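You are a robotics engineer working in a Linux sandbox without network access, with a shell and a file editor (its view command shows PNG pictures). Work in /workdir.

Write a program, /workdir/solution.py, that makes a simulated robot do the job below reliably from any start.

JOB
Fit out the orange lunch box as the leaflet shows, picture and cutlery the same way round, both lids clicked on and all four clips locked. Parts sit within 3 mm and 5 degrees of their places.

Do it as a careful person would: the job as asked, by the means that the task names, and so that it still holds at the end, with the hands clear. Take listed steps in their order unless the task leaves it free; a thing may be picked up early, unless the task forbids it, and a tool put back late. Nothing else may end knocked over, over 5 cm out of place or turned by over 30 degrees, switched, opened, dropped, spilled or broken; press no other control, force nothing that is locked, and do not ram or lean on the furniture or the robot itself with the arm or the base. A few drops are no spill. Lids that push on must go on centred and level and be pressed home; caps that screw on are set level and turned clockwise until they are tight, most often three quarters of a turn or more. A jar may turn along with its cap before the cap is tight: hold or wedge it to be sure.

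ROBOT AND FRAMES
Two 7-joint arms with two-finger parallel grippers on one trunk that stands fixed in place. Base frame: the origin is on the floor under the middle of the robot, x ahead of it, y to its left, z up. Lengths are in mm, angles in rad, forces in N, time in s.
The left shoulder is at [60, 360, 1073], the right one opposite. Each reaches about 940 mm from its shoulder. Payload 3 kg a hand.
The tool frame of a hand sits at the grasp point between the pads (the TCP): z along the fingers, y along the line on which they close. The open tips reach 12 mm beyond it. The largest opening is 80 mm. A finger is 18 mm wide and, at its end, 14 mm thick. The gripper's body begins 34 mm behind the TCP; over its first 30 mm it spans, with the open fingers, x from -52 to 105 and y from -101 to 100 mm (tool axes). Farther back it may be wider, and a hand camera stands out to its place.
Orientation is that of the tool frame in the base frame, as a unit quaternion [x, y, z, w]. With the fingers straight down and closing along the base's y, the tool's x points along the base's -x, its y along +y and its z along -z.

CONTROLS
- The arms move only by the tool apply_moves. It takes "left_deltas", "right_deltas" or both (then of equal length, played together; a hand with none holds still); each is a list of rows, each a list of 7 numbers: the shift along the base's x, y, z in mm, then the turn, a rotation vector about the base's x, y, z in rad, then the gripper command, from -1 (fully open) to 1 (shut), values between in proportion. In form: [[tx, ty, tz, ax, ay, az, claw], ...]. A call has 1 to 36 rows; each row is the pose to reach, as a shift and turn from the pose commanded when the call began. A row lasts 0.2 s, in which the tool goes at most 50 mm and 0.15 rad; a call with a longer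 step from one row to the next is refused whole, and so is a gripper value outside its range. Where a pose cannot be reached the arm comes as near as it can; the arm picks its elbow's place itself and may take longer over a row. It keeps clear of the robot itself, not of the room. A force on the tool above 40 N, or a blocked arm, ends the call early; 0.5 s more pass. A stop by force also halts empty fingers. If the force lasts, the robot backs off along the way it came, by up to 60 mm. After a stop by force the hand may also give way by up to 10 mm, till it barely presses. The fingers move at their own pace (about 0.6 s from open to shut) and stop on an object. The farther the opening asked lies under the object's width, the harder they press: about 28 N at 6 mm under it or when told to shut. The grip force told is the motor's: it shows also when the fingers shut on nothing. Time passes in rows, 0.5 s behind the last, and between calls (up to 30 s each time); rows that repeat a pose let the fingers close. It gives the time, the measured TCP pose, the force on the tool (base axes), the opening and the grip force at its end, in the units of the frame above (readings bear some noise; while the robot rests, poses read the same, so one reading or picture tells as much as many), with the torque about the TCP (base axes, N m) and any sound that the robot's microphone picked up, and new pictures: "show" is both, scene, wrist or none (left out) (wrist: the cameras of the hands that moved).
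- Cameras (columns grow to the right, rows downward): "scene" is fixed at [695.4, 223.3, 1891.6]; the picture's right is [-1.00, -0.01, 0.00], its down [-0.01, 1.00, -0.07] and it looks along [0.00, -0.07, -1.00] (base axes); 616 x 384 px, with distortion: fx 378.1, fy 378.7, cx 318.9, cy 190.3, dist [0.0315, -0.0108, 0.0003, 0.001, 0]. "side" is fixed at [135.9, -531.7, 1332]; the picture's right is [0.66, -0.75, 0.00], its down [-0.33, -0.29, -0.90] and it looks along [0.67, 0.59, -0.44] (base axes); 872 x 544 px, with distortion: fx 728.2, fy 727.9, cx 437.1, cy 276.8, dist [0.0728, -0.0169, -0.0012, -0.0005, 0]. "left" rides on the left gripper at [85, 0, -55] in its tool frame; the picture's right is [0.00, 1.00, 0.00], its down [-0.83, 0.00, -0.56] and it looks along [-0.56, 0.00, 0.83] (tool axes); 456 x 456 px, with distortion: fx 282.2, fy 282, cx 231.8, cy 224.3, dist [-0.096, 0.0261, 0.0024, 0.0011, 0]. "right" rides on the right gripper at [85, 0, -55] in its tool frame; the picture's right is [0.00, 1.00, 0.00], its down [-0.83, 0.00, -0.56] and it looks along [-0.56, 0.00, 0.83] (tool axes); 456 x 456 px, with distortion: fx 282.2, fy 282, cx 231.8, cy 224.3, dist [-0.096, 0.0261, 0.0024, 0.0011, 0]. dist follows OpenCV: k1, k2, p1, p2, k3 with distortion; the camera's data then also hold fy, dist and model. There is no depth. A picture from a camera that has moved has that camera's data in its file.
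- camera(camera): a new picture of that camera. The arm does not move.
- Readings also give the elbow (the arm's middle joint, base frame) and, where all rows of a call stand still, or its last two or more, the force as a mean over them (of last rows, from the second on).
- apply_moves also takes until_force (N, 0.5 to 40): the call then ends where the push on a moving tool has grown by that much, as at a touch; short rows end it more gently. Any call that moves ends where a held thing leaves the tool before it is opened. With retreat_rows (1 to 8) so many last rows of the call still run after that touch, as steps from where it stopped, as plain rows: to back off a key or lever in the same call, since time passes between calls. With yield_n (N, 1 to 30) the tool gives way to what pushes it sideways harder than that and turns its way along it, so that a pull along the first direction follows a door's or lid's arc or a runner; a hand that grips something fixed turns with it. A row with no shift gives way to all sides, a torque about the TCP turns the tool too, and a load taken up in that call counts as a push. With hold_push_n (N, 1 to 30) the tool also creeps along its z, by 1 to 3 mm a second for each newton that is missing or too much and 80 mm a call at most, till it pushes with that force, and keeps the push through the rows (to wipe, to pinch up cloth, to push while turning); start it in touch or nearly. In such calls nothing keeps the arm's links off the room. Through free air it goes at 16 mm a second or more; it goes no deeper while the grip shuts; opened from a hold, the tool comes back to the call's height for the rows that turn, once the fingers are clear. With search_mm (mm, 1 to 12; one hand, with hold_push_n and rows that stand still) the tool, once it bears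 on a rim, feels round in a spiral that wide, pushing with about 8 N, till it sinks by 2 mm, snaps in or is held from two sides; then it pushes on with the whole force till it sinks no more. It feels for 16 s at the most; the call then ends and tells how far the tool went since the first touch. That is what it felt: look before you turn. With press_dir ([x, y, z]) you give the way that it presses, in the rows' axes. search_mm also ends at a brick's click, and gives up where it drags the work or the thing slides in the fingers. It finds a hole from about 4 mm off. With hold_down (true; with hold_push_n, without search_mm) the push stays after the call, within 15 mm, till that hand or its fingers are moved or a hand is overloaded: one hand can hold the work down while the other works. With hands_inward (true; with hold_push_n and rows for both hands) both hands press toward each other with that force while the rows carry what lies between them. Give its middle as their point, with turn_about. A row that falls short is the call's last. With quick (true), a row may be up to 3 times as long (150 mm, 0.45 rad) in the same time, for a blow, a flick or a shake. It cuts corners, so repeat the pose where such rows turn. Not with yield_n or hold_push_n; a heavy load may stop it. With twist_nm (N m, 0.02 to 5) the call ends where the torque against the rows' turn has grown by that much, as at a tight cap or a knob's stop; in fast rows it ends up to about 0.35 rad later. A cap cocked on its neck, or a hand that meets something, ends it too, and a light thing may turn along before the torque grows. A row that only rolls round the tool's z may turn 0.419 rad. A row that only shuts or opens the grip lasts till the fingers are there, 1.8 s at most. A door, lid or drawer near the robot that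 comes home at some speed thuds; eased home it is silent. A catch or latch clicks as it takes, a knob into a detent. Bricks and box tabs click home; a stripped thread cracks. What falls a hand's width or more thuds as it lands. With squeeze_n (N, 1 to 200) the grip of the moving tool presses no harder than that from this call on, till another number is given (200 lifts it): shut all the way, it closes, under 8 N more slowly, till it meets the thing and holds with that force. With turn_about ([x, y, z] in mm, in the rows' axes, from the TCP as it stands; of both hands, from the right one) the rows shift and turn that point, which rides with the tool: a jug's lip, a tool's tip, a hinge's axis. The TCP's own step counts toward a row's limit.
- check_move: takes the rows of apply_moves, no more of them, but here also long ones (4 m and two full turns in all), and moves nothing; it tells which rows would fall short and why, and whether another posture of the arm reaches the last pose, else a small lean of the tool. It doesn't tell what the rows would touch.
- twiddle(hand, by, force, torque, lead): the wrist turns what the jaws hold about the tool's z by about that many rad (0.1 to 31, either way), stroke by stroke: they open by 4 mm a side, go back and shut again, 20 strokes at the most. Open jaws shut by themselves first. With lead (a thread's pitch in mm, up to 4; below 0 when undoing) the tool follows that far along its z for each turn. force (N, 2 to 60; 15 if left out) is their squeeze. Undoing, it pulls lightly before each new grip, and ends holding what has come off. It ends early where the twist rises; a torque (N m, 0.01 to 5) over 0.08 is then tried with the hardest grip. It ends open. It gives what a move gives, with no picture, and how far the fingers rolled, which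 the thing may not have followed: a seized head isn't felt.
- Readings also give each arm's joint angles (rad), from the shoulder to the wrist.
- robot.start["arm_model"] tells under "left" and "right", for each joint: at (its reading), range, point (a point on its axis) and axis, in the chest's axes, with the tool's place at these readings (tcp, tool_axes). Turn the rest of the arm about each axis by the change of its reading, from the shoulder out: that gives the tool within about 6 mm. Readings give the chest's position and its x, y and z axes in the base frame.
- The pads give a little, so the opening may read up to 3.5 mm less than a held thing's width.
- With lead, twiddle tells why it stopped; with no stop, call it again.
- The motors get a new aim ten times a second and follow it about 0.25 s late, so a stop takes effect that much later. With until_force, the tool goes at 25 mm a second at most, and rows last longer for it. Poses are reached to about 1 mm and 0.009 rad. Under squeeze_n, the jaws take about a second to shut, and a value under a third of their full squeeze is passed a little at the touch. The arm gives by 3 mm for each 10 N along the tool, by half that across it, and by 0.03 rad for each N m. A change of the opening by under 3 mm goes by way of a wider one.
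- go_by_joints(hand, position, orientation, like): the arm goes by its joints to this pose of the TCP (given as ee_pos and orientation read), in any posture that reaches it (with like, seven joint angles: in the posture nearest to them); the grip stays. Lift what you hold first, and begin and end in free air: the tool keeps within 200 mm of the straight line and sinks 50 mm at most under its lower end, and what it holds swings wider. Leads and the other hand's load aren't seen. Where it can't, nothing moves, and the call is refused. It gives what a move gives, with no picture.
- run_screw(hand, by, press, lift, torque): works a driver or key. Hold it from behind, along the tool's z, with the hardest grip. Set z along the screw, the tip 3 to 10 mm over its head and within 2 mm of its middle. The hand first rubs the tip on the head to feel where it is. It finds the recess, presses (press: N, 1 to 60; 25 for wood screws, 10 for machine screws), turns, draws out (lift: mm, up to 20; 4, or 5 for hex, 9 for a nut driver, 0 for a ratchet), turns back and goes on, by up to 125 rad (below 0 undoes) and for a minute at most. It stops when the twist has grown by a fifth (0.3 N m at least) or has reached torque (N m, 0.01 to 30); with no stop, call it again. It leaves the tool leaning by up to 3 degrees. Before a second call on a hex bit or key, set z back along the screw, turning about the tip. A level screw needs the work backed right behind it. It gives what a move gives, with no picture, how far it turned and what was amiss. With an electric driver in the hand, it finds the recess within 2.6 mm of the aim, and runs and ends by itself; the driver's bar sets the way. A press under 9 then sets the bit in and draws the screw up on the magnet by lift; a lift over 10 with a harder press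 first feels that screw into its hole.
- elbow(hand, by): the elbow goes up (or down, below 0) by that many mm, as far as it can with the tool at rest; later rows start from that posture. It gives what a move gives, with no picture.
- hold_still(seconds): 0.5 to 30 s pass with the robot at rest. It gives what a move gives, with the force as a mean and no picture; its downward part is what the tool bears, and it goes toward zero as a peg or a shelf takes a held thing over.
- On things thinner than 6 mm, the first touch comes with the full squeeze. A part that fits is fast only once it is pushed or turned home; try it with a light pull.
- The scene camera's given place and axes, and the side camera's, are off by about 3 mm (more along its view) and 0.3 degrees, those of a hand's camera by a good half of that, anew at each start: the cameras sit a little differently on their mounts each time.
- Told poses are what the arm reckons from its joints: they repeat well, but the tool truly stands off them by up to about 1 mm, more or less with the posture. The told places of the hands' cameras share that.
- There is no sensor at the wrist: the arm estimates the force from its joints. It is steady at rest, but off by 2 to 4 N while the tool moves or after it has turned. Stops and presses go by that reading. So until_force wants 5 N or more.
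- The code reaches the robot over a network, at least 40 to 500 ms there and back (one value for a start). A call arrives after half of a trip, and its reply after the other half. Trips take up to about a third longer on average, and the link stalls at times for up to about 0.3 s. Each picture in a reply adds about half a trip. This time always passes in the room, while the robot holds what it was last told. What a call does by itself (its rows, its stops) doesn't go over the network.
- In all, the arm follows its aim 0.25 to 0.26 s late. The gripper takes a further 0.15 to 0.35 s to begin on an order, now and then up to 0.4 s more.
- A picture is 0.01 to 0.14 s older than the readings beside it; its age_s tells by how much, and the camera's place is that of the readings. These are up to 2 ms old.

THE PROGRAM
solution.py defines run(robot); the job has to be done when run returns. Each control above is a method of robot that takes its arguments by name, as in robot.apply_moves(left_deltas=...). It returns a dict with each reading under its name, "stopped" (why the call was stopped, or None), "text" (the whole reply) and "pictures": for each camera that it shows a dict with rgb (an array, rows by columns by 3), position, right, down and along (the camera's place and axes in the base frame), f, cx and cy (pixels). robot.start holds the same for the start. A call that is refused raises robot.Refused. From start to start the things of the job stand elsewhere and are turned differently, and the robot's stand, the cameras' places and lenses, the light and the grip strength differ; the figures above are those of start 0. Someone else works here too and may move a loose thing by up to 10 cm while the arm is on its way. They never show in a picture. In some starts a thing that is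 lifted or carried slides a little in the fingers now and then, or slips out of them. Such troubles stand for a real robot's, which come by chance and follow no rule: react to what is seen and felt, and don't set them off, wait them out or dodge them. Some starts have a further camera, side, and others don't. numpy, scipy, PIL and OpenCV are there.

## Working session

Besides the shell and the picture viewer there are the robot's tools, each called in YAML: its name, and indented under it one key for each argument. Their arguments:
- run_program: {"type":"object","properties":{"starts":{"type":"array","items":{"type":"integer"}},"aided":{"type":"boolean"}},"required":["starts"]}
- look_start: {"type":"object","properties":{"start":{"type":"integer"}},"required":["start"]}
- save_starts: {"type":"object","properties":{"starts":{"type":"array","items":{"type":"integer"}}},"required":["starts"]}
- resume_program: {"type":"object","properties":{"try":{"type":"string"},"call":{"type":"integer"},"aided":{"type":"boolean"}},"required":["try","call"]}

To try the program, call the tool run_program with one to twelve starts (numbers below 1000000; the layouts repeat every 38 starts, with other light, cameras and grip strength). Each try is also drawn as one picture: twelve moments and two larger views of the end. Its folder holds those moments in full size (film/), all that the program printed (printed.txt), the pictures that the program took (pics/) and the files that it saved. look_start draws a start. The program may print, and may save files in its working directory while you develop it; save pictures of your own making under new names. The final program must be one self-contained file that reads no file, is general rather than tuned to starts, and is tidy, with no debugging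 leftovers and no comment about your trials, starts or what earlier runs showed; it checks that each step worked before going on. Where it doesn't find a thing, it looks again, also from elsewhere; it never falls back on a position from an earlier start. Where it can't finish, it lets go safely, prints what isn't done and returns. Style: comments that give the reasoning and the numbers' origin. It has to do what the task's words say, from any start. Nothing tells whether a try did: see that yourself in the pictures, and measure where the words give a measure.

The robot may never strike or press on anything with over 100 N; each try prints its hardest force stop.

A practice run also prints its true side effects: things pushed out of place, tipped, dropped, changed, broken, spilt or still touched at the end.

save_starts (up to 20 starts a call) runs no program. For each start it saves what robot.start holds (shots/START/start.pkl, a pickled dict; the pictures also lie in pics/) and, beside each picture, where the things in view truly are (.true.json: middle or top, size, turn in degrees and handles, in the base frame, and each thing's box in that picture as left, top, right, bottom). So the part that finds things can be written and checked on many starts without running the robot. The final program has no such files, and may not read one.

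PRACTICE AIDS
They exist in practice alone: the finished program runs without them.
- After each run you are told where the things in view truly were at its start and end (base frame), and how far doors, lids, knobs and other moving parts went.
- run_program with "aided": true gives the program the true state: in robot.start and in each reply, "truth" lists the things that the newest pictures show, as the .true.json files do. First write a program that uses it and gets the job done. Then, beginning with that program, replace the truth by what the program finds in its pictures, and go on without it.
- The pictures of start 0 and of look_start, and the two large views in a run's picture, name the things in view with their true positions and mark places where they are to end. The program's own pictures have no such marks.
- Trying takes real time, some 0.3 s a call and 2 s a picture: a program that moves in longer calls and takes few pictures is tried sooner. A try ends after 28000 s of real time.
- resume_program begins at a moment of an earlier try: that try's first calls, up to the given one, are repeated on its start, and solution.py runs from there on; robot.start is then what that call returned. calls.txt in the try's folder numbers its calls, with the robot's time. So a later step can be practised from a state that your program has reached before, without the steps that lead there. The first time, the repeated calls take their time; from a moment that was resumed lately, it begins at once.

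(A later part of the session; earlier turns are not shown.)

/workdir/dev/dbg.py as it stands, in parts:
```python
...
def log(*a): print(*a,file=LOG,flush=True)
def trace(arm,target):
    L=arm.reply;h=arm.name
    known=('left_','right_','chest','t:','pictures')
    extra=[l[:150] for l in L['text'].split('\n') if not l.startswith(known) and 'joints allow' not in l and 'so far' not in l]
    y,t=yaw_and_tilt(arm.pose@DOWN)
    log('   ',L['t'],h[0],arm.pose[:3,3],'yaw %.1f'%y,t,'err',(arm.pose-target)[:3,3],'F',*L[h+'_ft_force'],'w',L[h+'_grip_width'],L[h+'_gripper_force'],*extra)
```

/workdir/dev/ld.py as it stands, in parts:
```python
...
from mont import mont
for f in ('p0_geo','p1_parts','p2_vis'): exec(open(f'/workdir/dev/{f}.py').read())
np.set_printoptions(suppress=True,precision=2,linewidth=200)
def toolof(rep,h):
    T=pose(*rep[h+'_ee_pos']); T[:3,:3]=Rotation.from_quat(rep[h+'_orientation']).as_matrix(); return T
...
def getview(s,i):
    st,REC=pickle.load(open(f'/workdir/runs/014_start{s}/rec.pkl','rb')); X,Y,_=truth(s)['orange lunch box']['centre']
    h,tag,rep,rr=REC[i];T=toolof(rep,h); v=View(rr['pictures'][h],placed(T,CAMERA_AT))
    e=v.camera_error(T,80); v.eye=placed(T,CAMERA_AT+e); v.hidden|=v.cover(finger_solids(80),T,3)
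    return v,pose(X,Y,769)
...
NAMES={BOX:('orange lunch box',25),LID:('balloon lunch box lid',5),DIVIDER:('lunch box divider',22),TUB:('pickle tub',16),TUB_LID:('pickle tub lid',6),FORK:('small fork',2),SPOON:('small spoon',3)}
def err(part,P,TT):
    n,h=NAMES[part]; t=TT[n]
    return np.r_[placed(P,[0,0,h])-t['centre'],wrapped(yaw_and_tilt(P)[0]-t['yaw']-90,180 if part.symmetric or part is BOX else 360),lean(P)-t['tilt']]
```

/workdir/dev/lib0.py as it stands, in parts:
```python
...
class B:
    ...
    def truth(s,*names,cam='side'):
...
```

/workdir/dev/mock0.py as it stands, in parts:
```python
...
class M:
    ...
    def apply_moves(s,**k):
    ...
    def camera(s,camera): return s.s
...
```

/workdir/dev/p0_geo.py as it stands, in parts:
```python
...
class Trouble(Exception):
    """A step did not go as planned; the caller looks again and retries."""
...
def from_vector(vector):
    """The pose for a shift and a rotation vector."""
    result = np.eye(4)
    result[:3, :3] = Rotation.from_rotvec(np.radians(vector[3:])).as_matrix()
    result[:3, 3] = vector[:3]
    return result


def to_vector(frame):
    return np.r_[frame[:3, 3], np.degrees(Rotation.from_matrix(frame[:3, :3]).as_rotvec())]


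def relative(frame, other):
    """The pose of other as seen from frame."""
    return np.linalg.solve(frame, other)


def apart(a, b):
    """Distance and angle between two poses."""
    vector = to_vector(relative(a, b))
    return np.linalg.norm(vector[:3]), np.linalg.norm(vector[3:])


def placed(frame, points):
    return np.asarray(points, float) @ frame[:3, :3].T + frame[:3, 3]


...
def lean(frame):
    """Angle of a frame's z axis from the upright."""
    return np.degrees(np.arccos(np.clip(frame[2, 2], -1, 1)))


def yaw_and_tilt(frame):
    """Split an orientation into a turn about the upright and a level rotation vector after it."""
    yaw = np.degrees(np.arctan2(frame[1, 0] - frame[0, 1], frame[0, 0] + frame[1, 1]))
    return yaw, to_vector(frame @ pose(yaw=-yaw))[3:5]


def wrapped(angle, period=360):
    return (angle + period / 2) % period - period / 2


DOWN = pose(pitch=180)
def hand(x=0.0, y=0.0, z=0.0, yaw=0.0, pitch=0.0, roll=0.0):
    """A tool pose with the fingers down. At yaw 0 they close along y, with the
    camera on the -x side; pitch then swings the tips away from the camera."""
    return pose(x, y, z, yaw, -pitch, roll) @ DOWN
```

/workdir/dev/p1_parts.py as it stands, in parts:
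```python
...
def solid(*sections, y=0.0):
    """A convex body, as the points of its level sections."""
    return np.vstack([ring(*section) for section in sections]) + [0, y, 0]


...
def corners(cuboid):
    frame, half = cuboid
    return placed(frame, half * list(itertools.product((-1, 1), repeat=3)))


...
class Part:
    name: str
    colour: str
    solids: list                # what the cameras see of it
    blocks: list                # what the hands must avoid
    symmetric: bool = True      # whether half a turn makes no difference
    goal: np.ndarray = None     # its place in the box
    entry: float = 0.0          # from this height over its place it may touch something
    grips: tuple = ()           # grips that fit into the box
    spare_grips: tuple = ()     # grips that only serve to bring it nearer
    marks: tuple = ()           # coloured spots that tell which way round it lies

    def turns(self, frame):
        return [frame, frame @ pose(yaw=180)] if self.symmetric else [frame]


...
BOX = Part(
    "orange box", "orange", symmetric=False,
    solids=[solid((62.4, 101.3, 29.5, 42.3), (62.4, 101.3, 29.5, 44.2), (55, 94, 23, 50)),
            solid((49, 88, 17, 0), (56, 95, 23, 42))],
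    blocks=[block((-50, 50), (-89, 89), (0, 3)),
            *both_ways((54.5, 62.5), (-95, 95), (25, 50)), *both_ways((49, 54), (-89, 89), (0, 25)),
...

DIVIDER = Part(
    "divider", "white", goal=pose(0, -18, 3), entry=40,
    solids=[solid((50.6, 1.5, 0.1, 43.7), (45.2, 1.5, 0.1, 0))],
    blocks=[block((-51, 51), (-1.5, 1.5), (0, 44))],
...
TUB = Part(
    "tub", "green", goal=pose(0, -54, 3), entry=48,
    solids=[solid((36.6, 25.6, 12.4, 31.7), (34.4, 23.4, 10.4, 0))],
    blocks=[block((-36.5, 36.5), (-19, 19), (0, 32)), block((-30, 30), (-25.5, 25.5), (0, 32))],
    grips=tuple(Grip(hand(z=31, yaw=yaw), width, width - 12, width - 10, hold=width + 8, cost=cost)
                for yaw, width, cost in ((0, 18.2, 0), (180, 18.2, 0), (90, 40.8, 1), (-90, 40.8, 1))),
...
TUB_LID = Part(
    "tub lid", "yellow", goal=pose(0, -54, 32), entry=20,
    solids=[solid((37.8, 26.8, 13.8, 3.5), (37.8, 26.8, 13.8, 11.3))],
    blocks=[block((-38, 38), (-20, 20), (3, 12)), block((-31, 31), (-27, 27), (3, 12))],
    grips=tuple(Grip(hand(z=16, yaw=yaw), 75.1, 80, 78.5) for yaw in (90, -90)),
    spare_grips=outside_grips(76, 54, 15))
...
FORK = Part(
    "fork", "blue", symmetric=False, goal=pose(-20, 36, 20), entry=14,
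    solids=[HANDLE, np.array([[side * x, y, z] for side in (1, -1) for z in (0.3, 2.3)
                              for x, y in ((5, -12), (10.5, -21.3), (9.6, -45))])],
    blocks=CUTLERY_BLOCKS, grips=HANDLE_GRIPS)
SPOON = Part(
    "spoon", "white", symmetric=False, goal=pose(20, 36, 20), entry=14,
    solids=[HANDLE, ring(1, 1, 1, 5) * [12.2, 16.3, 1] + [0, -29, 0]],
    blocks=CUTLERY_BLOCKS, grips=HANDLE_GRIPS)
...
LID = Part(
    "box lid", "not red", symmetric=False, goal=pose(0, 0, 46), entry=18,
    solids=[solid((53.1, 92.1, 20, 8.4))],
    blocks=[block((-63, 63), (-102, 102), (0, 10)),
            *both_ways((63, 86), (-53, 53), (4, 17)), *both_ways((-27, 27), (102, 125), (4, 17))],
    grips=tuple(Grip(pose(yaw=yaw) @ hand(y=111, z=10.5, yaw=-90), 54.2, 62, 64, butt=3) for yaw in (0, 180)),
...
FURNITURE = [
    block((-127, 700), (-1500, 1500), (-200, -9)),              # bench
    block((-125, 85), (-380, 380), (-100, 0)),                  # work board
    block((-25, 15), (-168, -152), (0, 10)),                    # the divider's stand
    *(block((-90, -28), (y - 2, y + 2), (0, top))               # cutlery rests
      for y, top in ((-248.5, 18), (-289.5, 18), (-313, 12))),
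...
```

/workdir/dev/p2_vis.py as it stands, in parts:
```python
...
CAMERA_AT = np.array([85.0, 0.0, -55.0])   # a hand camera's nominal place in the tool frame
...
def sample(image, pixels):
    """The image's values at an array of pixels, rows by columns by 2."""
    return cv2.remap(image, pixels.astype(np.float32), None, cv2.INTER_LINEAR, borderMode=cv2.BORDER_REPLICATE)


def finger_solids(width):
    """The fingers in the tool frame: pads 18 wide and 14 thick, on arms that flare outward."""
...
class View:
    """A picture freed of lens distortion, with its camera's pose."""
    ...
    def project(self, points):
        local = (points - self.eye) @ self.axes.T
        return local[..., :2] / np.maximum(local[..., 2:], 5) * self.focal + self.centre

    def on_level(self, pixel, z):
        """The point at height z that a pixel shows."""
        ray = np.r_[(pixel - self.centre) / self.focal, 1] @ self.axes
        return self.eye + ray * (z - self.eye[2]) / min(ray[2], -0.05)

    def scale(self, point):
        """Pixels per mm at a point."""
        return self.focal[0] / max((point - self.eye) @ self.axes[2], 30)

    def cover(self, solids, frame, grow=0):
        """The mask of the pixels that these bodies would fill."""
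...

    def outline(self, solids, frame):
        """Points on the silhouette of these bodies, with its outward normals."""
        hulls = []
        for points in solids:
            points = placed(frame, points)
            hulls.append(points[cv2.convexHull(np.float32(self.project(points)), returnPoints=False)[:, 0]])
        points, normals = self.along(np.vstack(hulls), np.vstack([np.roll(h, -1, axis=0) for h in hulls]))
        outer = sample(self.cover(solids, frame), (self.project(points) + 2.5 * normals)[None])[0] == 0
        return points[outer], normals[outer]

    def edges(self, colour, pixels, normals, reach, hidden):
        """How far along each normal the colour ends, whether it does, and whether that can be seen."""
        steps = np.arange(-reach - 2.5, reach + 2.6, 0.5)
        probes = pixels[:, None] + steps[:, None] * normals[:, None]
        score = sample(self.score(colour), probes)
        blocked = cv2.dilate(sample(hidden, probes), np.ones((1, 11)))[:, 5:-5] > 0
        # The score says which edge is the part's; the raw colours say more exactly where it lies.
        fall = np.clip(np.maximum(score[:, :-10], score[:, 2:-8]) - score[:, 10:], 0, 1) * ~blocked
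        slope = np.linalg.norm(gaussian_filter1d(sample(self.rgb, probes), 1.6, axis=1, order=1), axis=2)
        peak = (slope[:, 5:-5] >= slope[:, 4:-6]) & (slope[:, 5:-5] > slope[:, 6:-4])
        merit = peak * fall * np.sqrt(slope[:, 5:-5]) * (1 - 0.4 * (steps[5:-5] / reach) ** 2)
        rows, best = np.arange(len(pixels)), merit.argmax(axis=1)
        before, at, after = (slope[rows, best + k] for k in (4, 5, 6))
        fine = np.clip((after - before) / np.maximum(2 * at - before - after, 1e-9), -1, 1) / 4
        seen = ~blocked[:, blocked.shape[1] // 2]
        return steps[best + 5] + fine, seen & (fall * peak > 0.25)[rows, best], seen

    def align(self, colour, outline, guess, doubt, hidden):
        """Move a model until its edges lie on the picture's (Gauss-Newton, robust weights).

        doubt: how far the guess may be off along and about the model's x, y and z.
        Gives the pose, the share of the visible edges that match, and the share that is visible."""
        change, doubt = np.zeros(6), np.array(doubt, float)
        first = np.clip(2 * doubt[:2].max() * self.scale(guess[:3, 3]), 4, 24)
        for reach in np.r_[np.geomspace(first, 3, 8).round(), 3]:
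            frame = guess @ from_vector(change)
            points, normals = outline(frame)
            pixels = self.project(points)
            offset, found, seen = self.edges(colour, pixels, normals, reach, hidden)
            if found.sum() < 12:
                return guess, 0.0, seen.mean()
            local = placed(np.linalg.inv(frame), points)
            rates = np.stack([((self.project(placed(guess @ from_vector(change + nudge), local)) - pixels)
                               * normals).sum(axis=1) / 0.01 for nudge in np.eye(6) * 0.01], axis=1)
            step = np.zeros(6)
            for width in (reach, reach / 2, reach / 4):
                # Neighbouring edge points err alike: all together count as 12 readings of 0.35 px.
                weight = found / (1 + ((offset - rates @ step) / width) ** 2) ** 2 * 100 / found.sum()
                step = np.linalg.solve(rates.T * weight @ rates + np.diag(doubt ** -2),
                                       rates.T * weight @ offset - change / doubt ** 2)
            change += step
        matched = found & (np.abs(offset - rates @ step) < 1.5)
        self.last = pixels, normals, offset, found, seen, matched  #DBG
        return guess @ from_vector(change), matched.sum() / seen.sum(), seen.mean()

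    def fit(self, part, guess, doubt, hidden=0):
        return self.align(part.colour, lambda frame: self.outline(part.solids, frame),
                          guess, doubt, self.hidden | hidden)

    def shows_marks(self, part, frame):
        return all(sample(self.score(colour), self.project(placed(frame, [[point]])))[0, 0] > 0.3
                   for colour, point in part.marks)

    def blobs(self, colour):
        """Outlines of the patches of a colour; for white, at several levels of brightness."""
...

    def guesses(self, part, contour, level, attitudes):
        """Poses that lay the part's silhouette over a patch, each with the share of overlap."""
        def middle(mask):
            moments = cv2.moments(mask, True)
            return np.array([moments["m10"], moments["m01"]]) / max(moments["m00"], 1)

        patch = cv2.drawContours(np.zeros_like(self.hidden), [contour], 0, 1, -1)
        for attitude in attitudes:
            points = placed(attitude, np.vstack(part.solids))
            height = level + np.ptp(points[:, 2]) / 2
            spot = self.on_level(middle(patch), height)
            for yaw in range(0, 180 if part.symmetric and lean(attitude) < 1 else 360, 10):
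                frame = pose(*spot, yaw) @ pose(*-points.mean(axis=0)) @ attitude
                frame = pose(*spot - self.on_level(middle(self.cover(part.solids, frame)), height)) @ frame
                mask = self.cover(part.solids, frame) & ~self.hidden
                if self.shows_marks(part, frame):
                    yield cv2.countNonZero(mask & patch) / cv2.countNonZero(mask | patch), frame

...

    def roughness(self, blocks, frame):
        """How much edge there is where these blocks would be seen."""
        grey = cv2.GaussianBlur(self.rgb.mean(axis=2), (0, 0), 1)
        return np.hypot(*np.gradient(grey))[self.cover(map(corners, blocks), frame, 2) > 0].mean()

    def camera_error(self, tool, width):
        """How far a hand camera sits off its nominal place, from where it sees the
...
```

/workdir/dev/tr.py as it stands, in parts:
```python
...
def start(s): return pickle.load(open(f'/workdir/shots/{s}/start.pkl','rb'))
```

```bash
cd /workdir/dev; python3 - <<'E'
s=open('p2_vis.py').read()
a=s.index('    def guesses(');b=s.index('    def roughness')
s=s[:a]+'''    def guesses(self, part, contour, level, attitude):
        """Poses that lay the part's silhouette over a patch, each with the share of overlap."""
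        def middle(mask):
            moments = cv2.moments(mask, True)
            return np.array([moments["m10"], moments["m01"]]) / max(moments["m00"], 1)

        patch = cv2.drawContours(np.zeros_like(self.hidden), [contour], 0, 1, -1)
        points = placed(attitude, np.vstack(part.solids))
        height = level + np.ptp(points[:, 2]) / 2
        spot = self.on_level(middle(patch), height)
        for yaw in range(0, 180 if part.symmetric and lean(attitude) < 1 else 360, 10):
            frame = pose(*spot, yaw) @ pose(*-points.mean(axis=0)) @ attitude
            frame = pose(*spot - self.on_level(middle(self.cover(part.solids, frame)), height)) @ frame
            mask = self.cover(part.solids, frame) & ~self.hidden
            if self.shows_marks(part, frame):
                yield cv2.countNonZero(mask & patch) / cv2.countNonZero(mask | patch), frame

'''+s[b:]
s=s.replace('''        return steps[best + 5] + fine, seen & (fall * peak > 0.25)[rows, best], seen''','''        found = seen & (fall * peak > 0.25)[rows, best] & (at > 0.008)   # twice the grain's slope
        return steps[best + 5] + fine, found, seen''')
open('p2_vis.py','w').write(s)
s=open('p1_parts.py').read()
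s=s.replace('''    goal: np.ndarray = None     # its place in the box
''','''    goal: np.ndarray = None     # its place in the box
    holder: tuple = None        # the work board's support for it, if it has one
''')
s=s.replace('goal=pose(-20, 36, 20), entry=14,','goal=pose(-20, 36, 20), holder=(-80, -285, 12), entry=14,')
s=s.replace('goal=pose(20, 36, 20), entry=14,','goal=pose(20, 36, 20), holder=(-38, -285, 12), entry=14,')
s=s.replace('goal=pose(0, 0, 46), entry=18,','goal=pose(0, 0, 46), holder=(-10, 250, 25), entry=18,')
open('p1_parts.py','w').write(s)
E
cat > p3_arm.py <<'E'
# ---------------------------------------------------------------------- arms

ROW_TURN = 7.0        # a row may turn 0.15 rad (8.6 degrees)
CALL_ROWS = 22        # keeps a call under half a turn, where rotation vectors are unambiguous
TOUCH = 6             # N; the force reading is off by up to 4 N on the move
TIPS = 12             # the fingertips reach this far beyond the TCP
WRIST_BACK, WRIST_ASIDE = 207, 88   # the wrist from the TCP, read off the arm model
WRIST_RANGE = 250, 700              # from the shoulder; the elbow's stop is at 707
TWIST_RANGE = 150                   # the last joint goes 164 degrees each way


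def grid(xs, ys, zs, radius=0):
    return [(*point, radius) for point in itertools.product(xs, ys, zs)]


# The hand behind the fingers, as balls (x, y, z, radius) in the tool frame.
HAND_BALLS = np.array(
    grid((-8, 8), np.linspace(-90, 90, 13), [-44], 10)             # gripper body
    + grid([0], np.linspace(-72, 72, 7), (-64, -90), 29)
    + grid([-42], np.linspace(-36, 36, 5), (-55, -80), 10)         # sensor box
    + grid([90], (-28, 0, 28), [-70], 22) + grid([55], [0], [-100], 15)   # camera and its stalk
    + grid([0], [0], (-140, -200, -260), 55))                      # last link


class Arm:
    """One arm: its readings, its straight moves and its hand camera."""

    def __init__(self, robot, name, heard):
        self.robot, self.name, self.heard = robot, name, heard
        self.side = 1 if name == "left" else -1
        self.reply = robot.start
        self.shoulder = (np.array(robot.start["arm_model"][name]["point"][0])
                         @ np.array(robot.start["chest axes"]) + robot.start["chest position"])
        self.rest = hand(*self.shoulder + [320, 90 * self.side, -70])
        self.aim, self.readings = self.pose, 1
        self.opening = 80.0
        self.camera_errors = []

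    @property
    def pose(self):
        result = pose(*self.reply[self.name + "_ee_pos"])
        result[:3, :3] = Rotation.from_quat(self.reply[self.name + "_orientation"]).as_matrix()
        return result

    @property
    def width(self):
        return self.reply[self.name + "_grip_width"]

    def wrist(self, tool):
        toward = placed(np.linalg.inv(tool), self.shoulder)[:2]
        return placed(tool, [*toward * WRIST_ASIDE / np.linalg.norm(toward), -WRIST_BACK])

    def stretch(self, tool):
        return np.linalg.norm(self.wrist(tool) - self.shoulder)

    def twist(self, tool):
        """The tool's yaw, as that at the last joint's mid-range and the turn away from it."""
        dx, dy, _ = tool[:3, 3] - self.shoulder
        middle = np.degrees(np.arctan2(dy, dx)) - 45 * self.side
        return middle, wrapped(yaw_of(tool @ DOWN) - middle)

    def reaches(self, tool):
        return WRIST_RANGE[0] < self.stretch(tool) < WRIST_RANGE[1] and abs(self.twist(tool)[1]) < TWIST_RANGE

    def balls(self, tool, opening):
        """Fingers, hand and forearm as balls in the base frame."""
        fingers = np.vstack([np.r_[piece, (piece[4:] + piece[:-4]) / 2] for piece in finger_solids(opening)])
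        wrist = self.wrist(tool)
        forearm = np.linspace(wrist, (wrist + self.shoulder) / 2 + [0, 0, 100], 5)
        return np.vstack([np.c_[placed(tool, fingers), np.zeros(len(fingers))],
                          np.c_[placed(tool, HAND_BALLS[:, :3]), HAND_BALLS[:, 3]],
                          np.c_[forearm, np.full(len(forearm), 70)]])

    def path(self, poses, step):
        """Row poses along straight lines; the yaw goes the way round that the last joint allows."""
        marks = [np.r_[p[:3, 3], tilt_of(p @ DOWN), sum(self.twist(p))] for p in poses]
        rows = []
        for a, b in zip(marks, marks[1:]):
            count = max(np.linalg.norm((b - a)[:3]) / step, np.linalg.norm((b - a)[3:]) / ROW_TURN)
            for mark in np.linspace(a, b, int(count) + 2)[1:]:
                rows.append(from_vector(np.r_[mark[:5], 0]) @ hand(yaw=mark[5]))
        return rows

    def deltas(self, rows):
        back, claw = np.linalg.inv(self.aim), 1 - self.opening / 40
        return {self.name + "_deltas": [
            np.r_[(row - self.aim)[:3, 3], np.radians(to_vector(row @ back)[3:]), claw].tolist() for row in rows]}

    def play(self, rows, **options):
        """Send rows; tells why the robot stopped early, if it did."""
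        moves = max(apart(self.aim, rows[-1])) > 0.01
        self.reply = self.robot.apply_moves(**self.deltas(rows), **options)
        for line in re.findall(r"heard:(.*)", self.reply["text"]):
            self.heard += re.findall(r"snap|pop|click", line)
        trace(self, rows[-1])  #DBG
        # Rows count from the commanded pose, which is not told. Each move ends some
        # 0.4 mm off it, differently each time, so it is estimated as a running mean.
        if self.reply["stopped"] or max(apart(self.pose, rows[-1])) > 3:
            self.aim, self.readings = self.pose, 0
        elif moves:
            self.readings = min(self.readings + 1, 6)
            self.aim = rows[-1] @ from_vector(to_vector(relative(rows[-1], self.pose)) / self.readings)
        return self.reply["stopped"]

    def move(self, *targets, step=45):
        rows = self.path([self.aim, *targets], step)
        for first in range(0, len(rows), CALL_ROWS):
            call = rows[first:first + CALL_ROWS]
            stopped = self.play(call)
            if stopped or max(apart(self.pose, call[-1])) > 6:
                raise Trouble(f"the {self.name} arm did not get there: {stopped or 'out of reach'}")

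    def feel(self, target, beyond=0.0, force=TOUCH):
        """Go slowly to a pose and on by so much, until something is touched; tells whether it was.

        A stop acts 0.25 s late, so the last stretch goes at 5 mm/s: that adds only about 4 N."""
        way = (target - self.aim)[:3, 3]
        way /= np.linalg.norm(way)
        near = pose(*-way * min(4, apart(self.aim, target)[0])) @ target
        rows = self.path([self.aim, near], 3) + self.path([near, pose(*way * beyond) @ target], 1)
        return bool(self.play(rows, until_force=force))

    def fingers(self, opening):
        self.opening = opening
        self.play([self.aim])

    def view(self, picture):
        """The hand camera sits 1 to 3 mm off its nominal place; the fingers show by how much."""
        view = View(picture, placed(self.pose, CAMERA_AT))
        if self.width > 79 and (error := view.camera_error(self.pose, 80)) is not None:
            self.camera_errors.append(error)
        if self.camera_errors:
            view.eye = placed(self.pose, CAMERA_AT + np.median(self.camera_errors, axis=0))
        view.hidden |= view.cover(finger_solids(self.width), self.pose, 2)
        return view

    def look(self):
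        return self.view(self.robot.camera(camera=self.name)["pictures"][self.name])


E
python3 - <<'E'
s=open('/workdir/dev/p0_geo.py').read()
a=s.index('def yaw_and_tilt');b=s.index('def wrapped')
s=s[:a]+'''def yaw_of(frame):
    return np.degrees(np.arctan2(frame[1, 0] - frame[0, 1], frame[0, 0] + frame[1, 1]))


def tilt_of(frame):
    """The level rotation vector that is left of an orientation without its yaw."""
    return to_vector(frame @ pose(yaw=-yaw_of(frame)))[3:5]


'''+s[b:]
open('/workdir/dev/p0_geo.py','w').write(s)
E
cat > p4_bench.py <<'E'
# --------------------------------------------------------------------- bench

MATCH = 0.7   # a part counts as seen when this share of its visible outline lies on edges


class Bench:
    """What is where, as last seen."""

    def __init__(self, frame):
        self.frame = frame   # the box's spot on the work board
        self.where = {}

    def blocks(self, without):
        return [(self.where[part] @ frame, half)
                for part in self.where if part is not without for frame, half in part.blocks]

    def clearance(self, without=None):
        """A function that tells how far some balls keep from everything known."""
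        blocks = self.blocks(without) + [(self.frame @ frame, half) for frame, half in FURNITURE]
        into = np.linalg.inv([frame for frame, _ in blocks])
        halves = np.array([half for _, half in blocks])

        def gap(balls):
            over = np.abs(into[:, :3, :3] @ balls[:, :3].T + into[:, :3, 3:]) - halves[:, :, None]
            return (np.linalg.norm(np.maximum(over, 0), axis=1) + np.minimum(over.max(axis=1), 0) - balls[:, 3]).min()
        return gap

    def in_box(self, point):
        x, y, _ = placed(np.linalg.inv(self.where.get(BOX, self.frame)), point)
        return abs(x) < 60 and abs(y) < 100

    def level(self, part, point):
        """The height of the part's underside if it lies flat at this point."""
        x, y, _ = placed(np.linalg.inv(self.frame), point)
        if part is BOX:
            height = 0
        elif self.in_box(point):
            height = part.goal[2, 3]
        elif part.holder and np.hypot(x - part.holder[0], y - part.holder[1]) < 30:
            height = part.holder[2]
        else:
            height = 0 if x < 85 and abs(y) < 380 else -9
        return self.frame[2, 3] + height

    def plausible(self, part, point):
        """Whether the point lies in the work area; the leaflet's pictures and the clutter behind don't."""
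        x, y, z = placed(np.linalg.inv(self.frame), point)
        if part is BOX:
            return abs(x) < 300 and abs(z) < 80
        return -140 < x < (100 if -200 < y < 230 else 230) and abs(y) < 570 and -30 < z < 80

    def occluders(self, view, part, frame):
        """The mask of the other parts' blocks that stand between the camera and this part."""
        points, front = placed(frame, np.vstack(part.solids)), []
        for middle, half in self.blocks(part):
            local = placed(np.linalg.inv(middle), np.r_[[view.eye], points])
            outside = np.c_[local - half, -local - half]
            if outside[0, outside[1:].min(axis=0).argmax()] < 0:
                front.append(corners((middle, half)))
        return view.cover(front, np.eye(4), 2)

    def measure(self, view, part, guess, doubt=4):
        """The part's pose near a guess and how well it matches. One picture tells height
        and tilt poorly, so the part is taken to lie flat unless that fits clearly worse."""
        hidden = self.occluders(view, part, guess)
        free, free_match, seen = view.fit(part, guess, (doubt, doubt, doubt, 5, 5, 5), hidden)
        level = pose(*free[:2, 3], self.level(part, free[:3, 3]), yaw_of(free))
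        flat, match, _ = view.fit(part, level, (3, 3, 0.6, 0.1, 0.1, 3), hidden)
        log('  measure', part.name, 'free %.2f flat %.2f seen %.2f' % (free_match, match, seen), to_vector(relative(self.frame, flat)), 'free-flat', to_vector(relative(flat, free)))  #DBG
        if seen < 0.3 or not view.shows_marks(part, free):
            return guess, 0.0
        return (flat, match) if match > free_match - 0.08 or lean(free) > 30 else (free, free_match)

    def find(self, view, part):
        """Search the whole picture for a part; gives its pose or None."""
        sides = np.sort(np.ptp(np.vstack(part.solids), axis=0))
        guesses = []
        for contour in view.blobs(part.colour):
            middle, size, _ = cv2.minAreaRect(contour)
            spot = view.on_level(np.array(middle), self.frame[2, 3] + 15)
            short, long = np.sort(size) / view.scale(spot)
            # Under 55 px a shape can't be told from its look-alikes.
            if (self.plausible(part, spot) and max(size) > 55
                    and 0.55 < long / sides[2] < 1.7 and short < 1.6 * np.hypot(*sides[:2])):
                guesses += view.guesses(part, contour, self.level(part, spot), np.eye(4))
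        best, best_match = None, MATCH + 0.05
        for overlap, guess in sorted(guesses, key=lambda entry: -entry[0])[:5]:
            if overlap > 0.5:
                frame, match = self.measure(view, part, view.fit(part, guess, (8, 8, 8, 4, 4, 6))[0])
                if match > best_match and self.plausible(part, frame[:3, 3]):
                    best, best_match = frame, match
        return best

    def update(self, view, part):
        """Look for a part where it was, then in the whole picture; forget its place if it isn't there."""
        before = self.where.get(part)
        frame, match = (None, 0) if before is None else self.measure(view, part, before)
        if match < MATCH:
            frame = self.find(view, part)
        if frame is None:
            self.where.pop(part, None)
            return False
        self.shift(part, frame)
        return True

    def shift(self, part, frame):
        """Note a part's new pose; what is in the box goes along with it."""
        if part is BOX and BOX in self.where:
            motion = frame @ np.linalg.inv(self.where[BOX])
            self.where.update({other: motion @ at for other, at in self.where.items() if self.in_box(at[:3, 3])})
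        self.where[part] = frame


E
sed -i "s/('p0_geo','p1_parts','p2_vis')/('p0_geo','p1_parts','p2_vis','p3_arm','p4_bench')/; s/yaw_and_tilt(P)\[0\]/yaw_of(P)/" ld.py; echo 'def log(*a): pass' >> ld.py
python3 - <<'E'
s=open('/workdir/dev/ld.py').read()
s=s.replace("e=v.camera_error(T,80);","T0=toolof(st,h); e=View(st['pictures'][h],placed(T0,CAMERA_AT)).camera_error(T0,80);")
open('/workdir/dev/ld.py','w').write(s)
E
cat > t.py <<'E'
from ld import *
np.set_printoptions(precision=1)
t0=time.time()
S={p:[] for p in NAMES}; miss={p:[] for p in NAMES}; K={}
for s in (2,5,22,8):
    TT=truth(s)
    for i in range(22):
        v,B=getview(s,i); b=Bench(B); b.where[BOX]=B
        for part in NAMES:
            P=b.find(v,part)
            n,h=NAMES[part]; G=pose(*TT[n]['centre'],TT[n]['yaw']+90)@pose(z=-h)
            px=v.project(placed(G,np.vstack(part.solids))); vis=(sample(v.hidden,px[None])==0).mean()
            if P is None:
                if vis>.95 and v.scale(G[:3,3])>.9: miss[part].append((s,i))
                continue
            e=err(part,P,TT)
            if np.abs(e).max()>6: print(s,i,part.name,'vis %.2f'%(vis),e)
            else: S[part].append(e); K.setdefault((part.name,i),[]).append(e)
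for p in S: print(p.name,len(S[p]),np.mean(S[p],0),np.std(S[p],0),'miss',miss[p])
for k in [('orange box',i) for i in range(6)]+[('box lid',6),('box lid',10),('divider',12),('spoon',14),('fork',14),('spoon',17),('fork',17)]: print(k,np.mean(K[k],0),np.std(K[k],0))
print(time.time()-t0)
E
python3 t.py
```

```text
2 2 tub vis 1.00 [ 0.6 -6.2 -5.8  0.6  5.6]
2 3 divider vis 1.00 [-16.8 338.5   0.    0.    0. ]
2 4 tub vis 1.00 [ 2.7 -7.7  1.6 14.3 20.7]
2 11 divider vis 1.00 [16.8 -0.2  0.1 -0.1  0. ]
2 13 fork vis 1.00 [-4.5 -9.7 -8.9  0.1  3.1]
2 15 tub lid vis 1.00 [  2.7  -0.9  -7.   -4.  -12. ]
2 16 spoon vis 1.00 [123.6 203.1  -3.8 178.4  18.4]
2 18 tub lid vis 0.93 [  4.7  -7.4  -6.6   3.2 -12. ]
2 19 fork vis 1.00 [ -3.7  -7.4 -10.4   1.4   4.6]
5 3 divider vis 1.00 [-18.1 336.    0.   -0.1   0. ]
5 4 divider vis 1.00 [-68.2 222.6  20.2  87.4  11.6]
5 8 divider vis 1.00 [ 61.5 301.5  17.4  78.7  26.9]
5 10 divider vis 0.50 [-116.7  599.5   -0.7  -75.9   25. ]
22 3 divider vis 1.00 [-16.5 336.9   0.   -0.2   0. ]
22 4 divider vis 1.00 [-65.3 206.2  23.7  89.9  10.4]
22 9 spoon vis 0.00 [ 117.5  568.7  -12.2 -180.     0. ]
22 11 divider vis 1.00 [16.8 -0.6  0.1 -0.1  0. ]
22 18 tub lid vis 0.98 [ 3.3 -2.5 -6.4 -0.4 -1.8]
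8 2 spoon vis 1.00 [ 48.3  70.6 -16.7 100.9  29.4]
8 3 divider vis 1.00 [-17.3 336.9  -0.    0.1   0. ]
8 4 divider vis 1.00 [-75.7 204.2  13.4  89.7   3.7]
8 8 divider vis 1.00 [ 67.4 293.3   3.9  78.6  26.2]
8 11 divider vis 1.00 [10.8 -0.3  0.1  0.2  0. ]
8 13 fork vis 1.00 [-2.6 -7.  -5.2  0.1  1.1]
8 14 tub lid vis 0.59 [ 11.3 -13.6 -13.7   0.3  10.1]
8 18 divider vis 0.00 [ 217.5 -303.9  -11.9   71.    21.1]
8 20 divider vis 0.00 [ 223.9 -353.6   -9.3  -89.     0. ]
orange box 36 [-0.3 -0.1 -0.5 -0.1  0.2] [0.6 0.8 0.4 0.3 0.4] miss []
box lid 17 [-0.3 -0.4 -0.1 -0.1  0. ] [0.4 0.7 0.4 0.1 0. ] miss [(2, 8), (22, 8), (8, 8)]
divider 8 [ 0.5 -0.4  0.3 -0.1  0.7] [2.4 0.4 1.  0.2 1.9] miss [(2, 0), (2, 4), (2, 7), (2, 13), (2, 15), (2, 18), (5, 0), (5, 7), (5, 15), (22, 0), (22, 7), (22, 13), (22, 15), (8, 0), (8, 7), (8, 13), (8, 15)]
tub 35 [-0.2 -0.1 -0.2 -0.2 -0. ] [1.3 1.3 1.4 1.7 1.6] miss [(2, 1), (2, 7), (5, 1), (5, 7), (22, 7), (8, 1), (8, 7)]
tub lid 30 [-0.4 -0.1 -0.1 -0.2 -0.3] [0.8 1.7 0.9 1.2 0.5] miss [(2, 1), (2, 7), (5, 1), (5, 7), (22, 1), (22, 7), (8, 1), (8, 7)]
fork 26 [-0.2 -0.1 -0.3 -0.1  0. ] [0.7 1.4 0.2 0.2 0. ] miss [(2, 1), (2, 7), (5, 1), (5, 7), (22, 1), (22, 7), (22, 19), (8, 1), (8, 7)]
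spoon 40 [-0.2 -0.1  0.1 -0.2  0.1] [0.8 0.9 0.3 0.7 0.9] miss [(2, 1), (2, 7), (5, 1), (5, 7), (22, 1), (22, 7), (22, 17), (8, 1), (8, 7), (8, 17)]
('orange box', 0) [-0.4 -0.4 -0.4 -0.1  0. ] [0.4 0.4 0.3 0.2 0. ]
('orange box', 1) [-0.2 -0.6 -0.5 -0.1  0. ] [0.3 0.1 0.2 0.1 0. ]
('orange box', 2) [-0.6 -0.1 -0.2 -0.2  0. ] [0.4 0.9 0.3 0.1 0. ]
('orange box', 3) [-0.3 -0.1 -0.4 -0.1  0. ] [0.7 0.6 0.2 0.1 0. ]
('orange box', 4) [-0.   0.6 -0.2 -0.1  0. ] [0.4 1.4 0.4 0.1 0. ]
('orange box', 5) [-0.8 -0.  -0.5 -0.2  0.9] [0.4 0.3 0.3 0.1 0.5]
('box lid', 6) [-0.4 -0.7 -0.1 -0.1  0. ] [0.3 0.7 0.3 0.1 0. ]
('box lid', 10) [-0.4  0.1  0.1 -0.1  0. ] [0.3 0.6 0.4 0.1 0. ]
('divider', 12) [ 1.2 -0.3  0.  -0.1  0. ] [2.5 0.3 0.1 0.1 0. ]
('spoon', 14) [-0.5 -0.7 -0.1 -0.3  0. ] [0.5 0.7 0.1 0.1 0. ]
('fork', 14) [-0.7 -1.1 -0.  -0.2  0. ] [0.5 0.7 0.1 0.1 0. ]
('spoon', 17) [0.  0.3 0.2 0.  0. ] [0.5 0.3 0.  0.2 0. ]
('fork', 17) [-0.1  0.5 -0.3  0.1  0. ] [0.4 0.5 0.1 0.2 0. ]
120.96741056442261
```

```bash
cd /workdir/dev; cat > ed.py <<'E'
def ed(f,*pairs):
    f='/workdir/dev/'+f; s=open(f).read()
    for a,b in zip(pairs[::2],pairs[1::2]):
        assert s.count(a)==1,(f,s.count(a),a)
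        s=s.replace(a,b)
    open(f,'w').write(s)
def between(f,a,b,new):
    f='/workdir/dev/'+f; s=open(f).read(); i=s.index(a); j=s.index(b,i+1) if b else len(s)
    open(f,'w').write(s[:i]+new+s[j:])
E
python3 - <<'E'
from ed import *
ed('p2_vis.py','''        matched = found & (np.abs(offset - rates @ step) < 1.5)
        self.last = pixels, normals, offset, found, seen, matched  #DBG''','''        matched = found * np.exp(-((offset - rates @ step) / 2) ** 2)
        self.last = pixels, normals, offset, found, seen, matched > .6  #DBG''',
'''    def outline(self, solids, frame):
        """Points on the silhouette of these bodies, with its outward normals."""
        hulls = []
        for points in solids:''','''    def outline(self, part, frame):
        """Points on a part's silhouette, with its outward normals."""
        hulls = []
        for points in part.solids:''',
'''        outer = sample(self.cover(solids, frame), (self.project(points) + 2.5 * normals)[None])[0] == 0
        return points[outer], normals[outer]''','''        keep = sample(self.cover(part.solids, frame), (self.project(points) + 2.5 * normals)[None])[0] == 0
        keep &= placed(np.linalg.inv(frame), points)[:, 2] < part.glare
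        return points[keep], normals[keep]''',
'''lambda frame: self.outline(part.solids, frame),
                          guess''','''lambda frame: self.outline(part, frame), guess''')
ed('p1_parts.py','''    marks: tuple = ()  ''','''    glare: float = np.inf       # over this height, highlights blur its outline
    marks: tuple = ()  ''','''"orange", symmetric=False,''','''"orange", symmetric=False, glare=45,''','(55, 94, 23, 50)','(56.3, 95.3, 23.4, 50)',
'''DIVIDER = Part(''','''# In the shade the divider's faces are as grey as the board; its top edge is always bright.
DIVIDER = Part(''','solid((50.6, 1.5, 0.1, 43.7), (45.2, 1.5, 0.1, 0))','solid((50.3, 1.4, 0.1, 43.7))','goal=pose(0, -18, 3), entry=40','goal=pose(0, -18, 3), holder=(-5, -160, 0), entry=40')
ed('p4_bench.py','(doubt, doubt, doubt, 5, 5, 5)','(doubt, doubt, 2 * doubt, 10, 10, 5)','''        return (flat, match) if match > free_match - 0.08 or lean(free) > 30 else (free, free_match)''',
'''        alike = match > free_match - 0.05 or max(apart(flat, free)) < 2
        return (flat, match) if alike or lean(free) > 30 else (free, free_match)''','MATCH = 0.7 ','MATCH = 0.65 ','MATCH + 0.05','MATCH + 0.1')
E
cat > t.py <<'E'
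from ld import *
np.set_printoptions(precision=1)
rng=np.random.default_rng(0)
for part,ii in ((BOX,(0,2,4,5)),(LID,(6,10)),(DIVIDER,(11,12,13,15)),(SPOON,(14,16,17)),(FORK,(14,16,17)),(TUB,(15,18,19)),(TUB_LID,(15,20,21))):
  for i in ii:
    E=[];Q=[]
    for s in (2,5,22,8):
        TT=truth(s); v,B=getview(s,i); b=Bench(B); b.where[BOX]=B
        for k in range(3):
            n,h=NAMES[part]; G=pose(*TT[n]['centre'],TT[n]['yaw']+90)@pose(*rng.normal(0,2,2),-h,rng.normal(0,1.5))
            P,q=b.measure(v,part,G); E.append(err(part,P,TT)); Q.append(q)
    print(part.name,i,np.mean(E,0),np.std(E,0),'q %.2f %.2f'%(min(Q),np.mean(Q)))
E
python3 t.py
```

```text
orange box 0 [-0.4 -0.4 -0.4 -0.1  0. ] [0.4 0.4 0.3 0.2 0. ] q 0.90 0.95
orange box 2 [-0.6 -0.1 -0.2 -0.2  0. ] [0.4 0.9 0.3 0.1 0. ] q 0.97 0.98
orange box 4 [-0.  -0.2 -0.2 -0.1  0. ] [0.4 0.7 0.5 0.1 0. ] q 0.93 0.96
orange box 5 [-0.4 -0.4 -0.5 -0.1  0. ] [0.3 0.3 0.3 0.1 0. ] q 0.97 0.98
box lid 6 [-0.4 -0.7 -0.1 -0.1  0. ] [0.3 0.7 0.3 0.1 0. ] q 1.00 1.00
box lid 10 [-0.4  0.1  0.1 -0.1  0. ] [0.3 0.6 0.4 0.1 0. ] q 0.99 0.99
divider 11 [-1.9 -0.4  0.1 -0.1  0. ] [0.4 0.2 0.1 0.1 0. ] q 0.96 0.98
divider 12 [-3.8 -0.3  0.1 -0.1  0. ] [2.2 0.3 0.  0.1 0. ] q 0.96 0.97
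divider 13 [-1.   0.3 -0.  -0.   0. ] [0.5 0.5 0.  0.1 0. ] q 0.96 0.97
divider 15 [-0.2  0.1  0.  -0.   0. ] [1.4 0.3 0.  0.2 0. ] q 0.91 0.98
spoon 14 [-0.5 -0.7 -0.1 -0.3  0. ] [0.5 0.7 0.1 0.1 0. ] q 0.98 0.98
spoon 16 [ 0.5  0.3  0.2 -1.1  0. ] [0.6 0.3 0.1 0.7 0. ] q 0.74 0.80
spoon 17 [ 0.2  0.   0.2 -0.   0. ] [0.4 0.5 0.2 0.2 0. ] q 0.98 0.98
fork 14 [-0.7 -1.1 -0.1 -0.1  0. ] [0.5 0.7 0.1 0.1 0. ] q 0.87 0.90
fork 16 [ 0.2  0.4 -0.3  0.   0. ] [0.3 0.3 0.1 0.2 0. ] q 0.82 0.86
fork 17 [-0.1  0.5 -0.3  0.1  0. ] [0.4 0.5 0.2 0.2 0. ] q 0.90 0.90
tub 15 [-1.6  0.1  1.6 -0.3  0.2] [1.1 0.7 1.6 0.6 0.4] q 0.86 0.90
tub 18 [-0.7  0.1  0.4  0.2 -1.2] [0.5 0.4 0.5 0.4 1.5] q 0.82 0.90
tub 19 [-0.2  0.4  0.2  0.2  0.2] [0.6 0.3 0.6 0.3 0.2] q 0.80 0.86
tub lid 15 [-0.   0.6 -0.2  0.1 -0.2] [0.5 0.3 0.7 0.3 0.4] q 0.93 0.98
tub lid 20 [-0.3  0.4  0.3 -0.  -0. ] [0.4 0.3 0.4 0.4 0.4] q 0.92 0.97
tub lid 21 [-0.   0.8  0.4  0.  -0.2] [0.2 0.2 0.7 0.4 0.1] q 0.95 0.98
```

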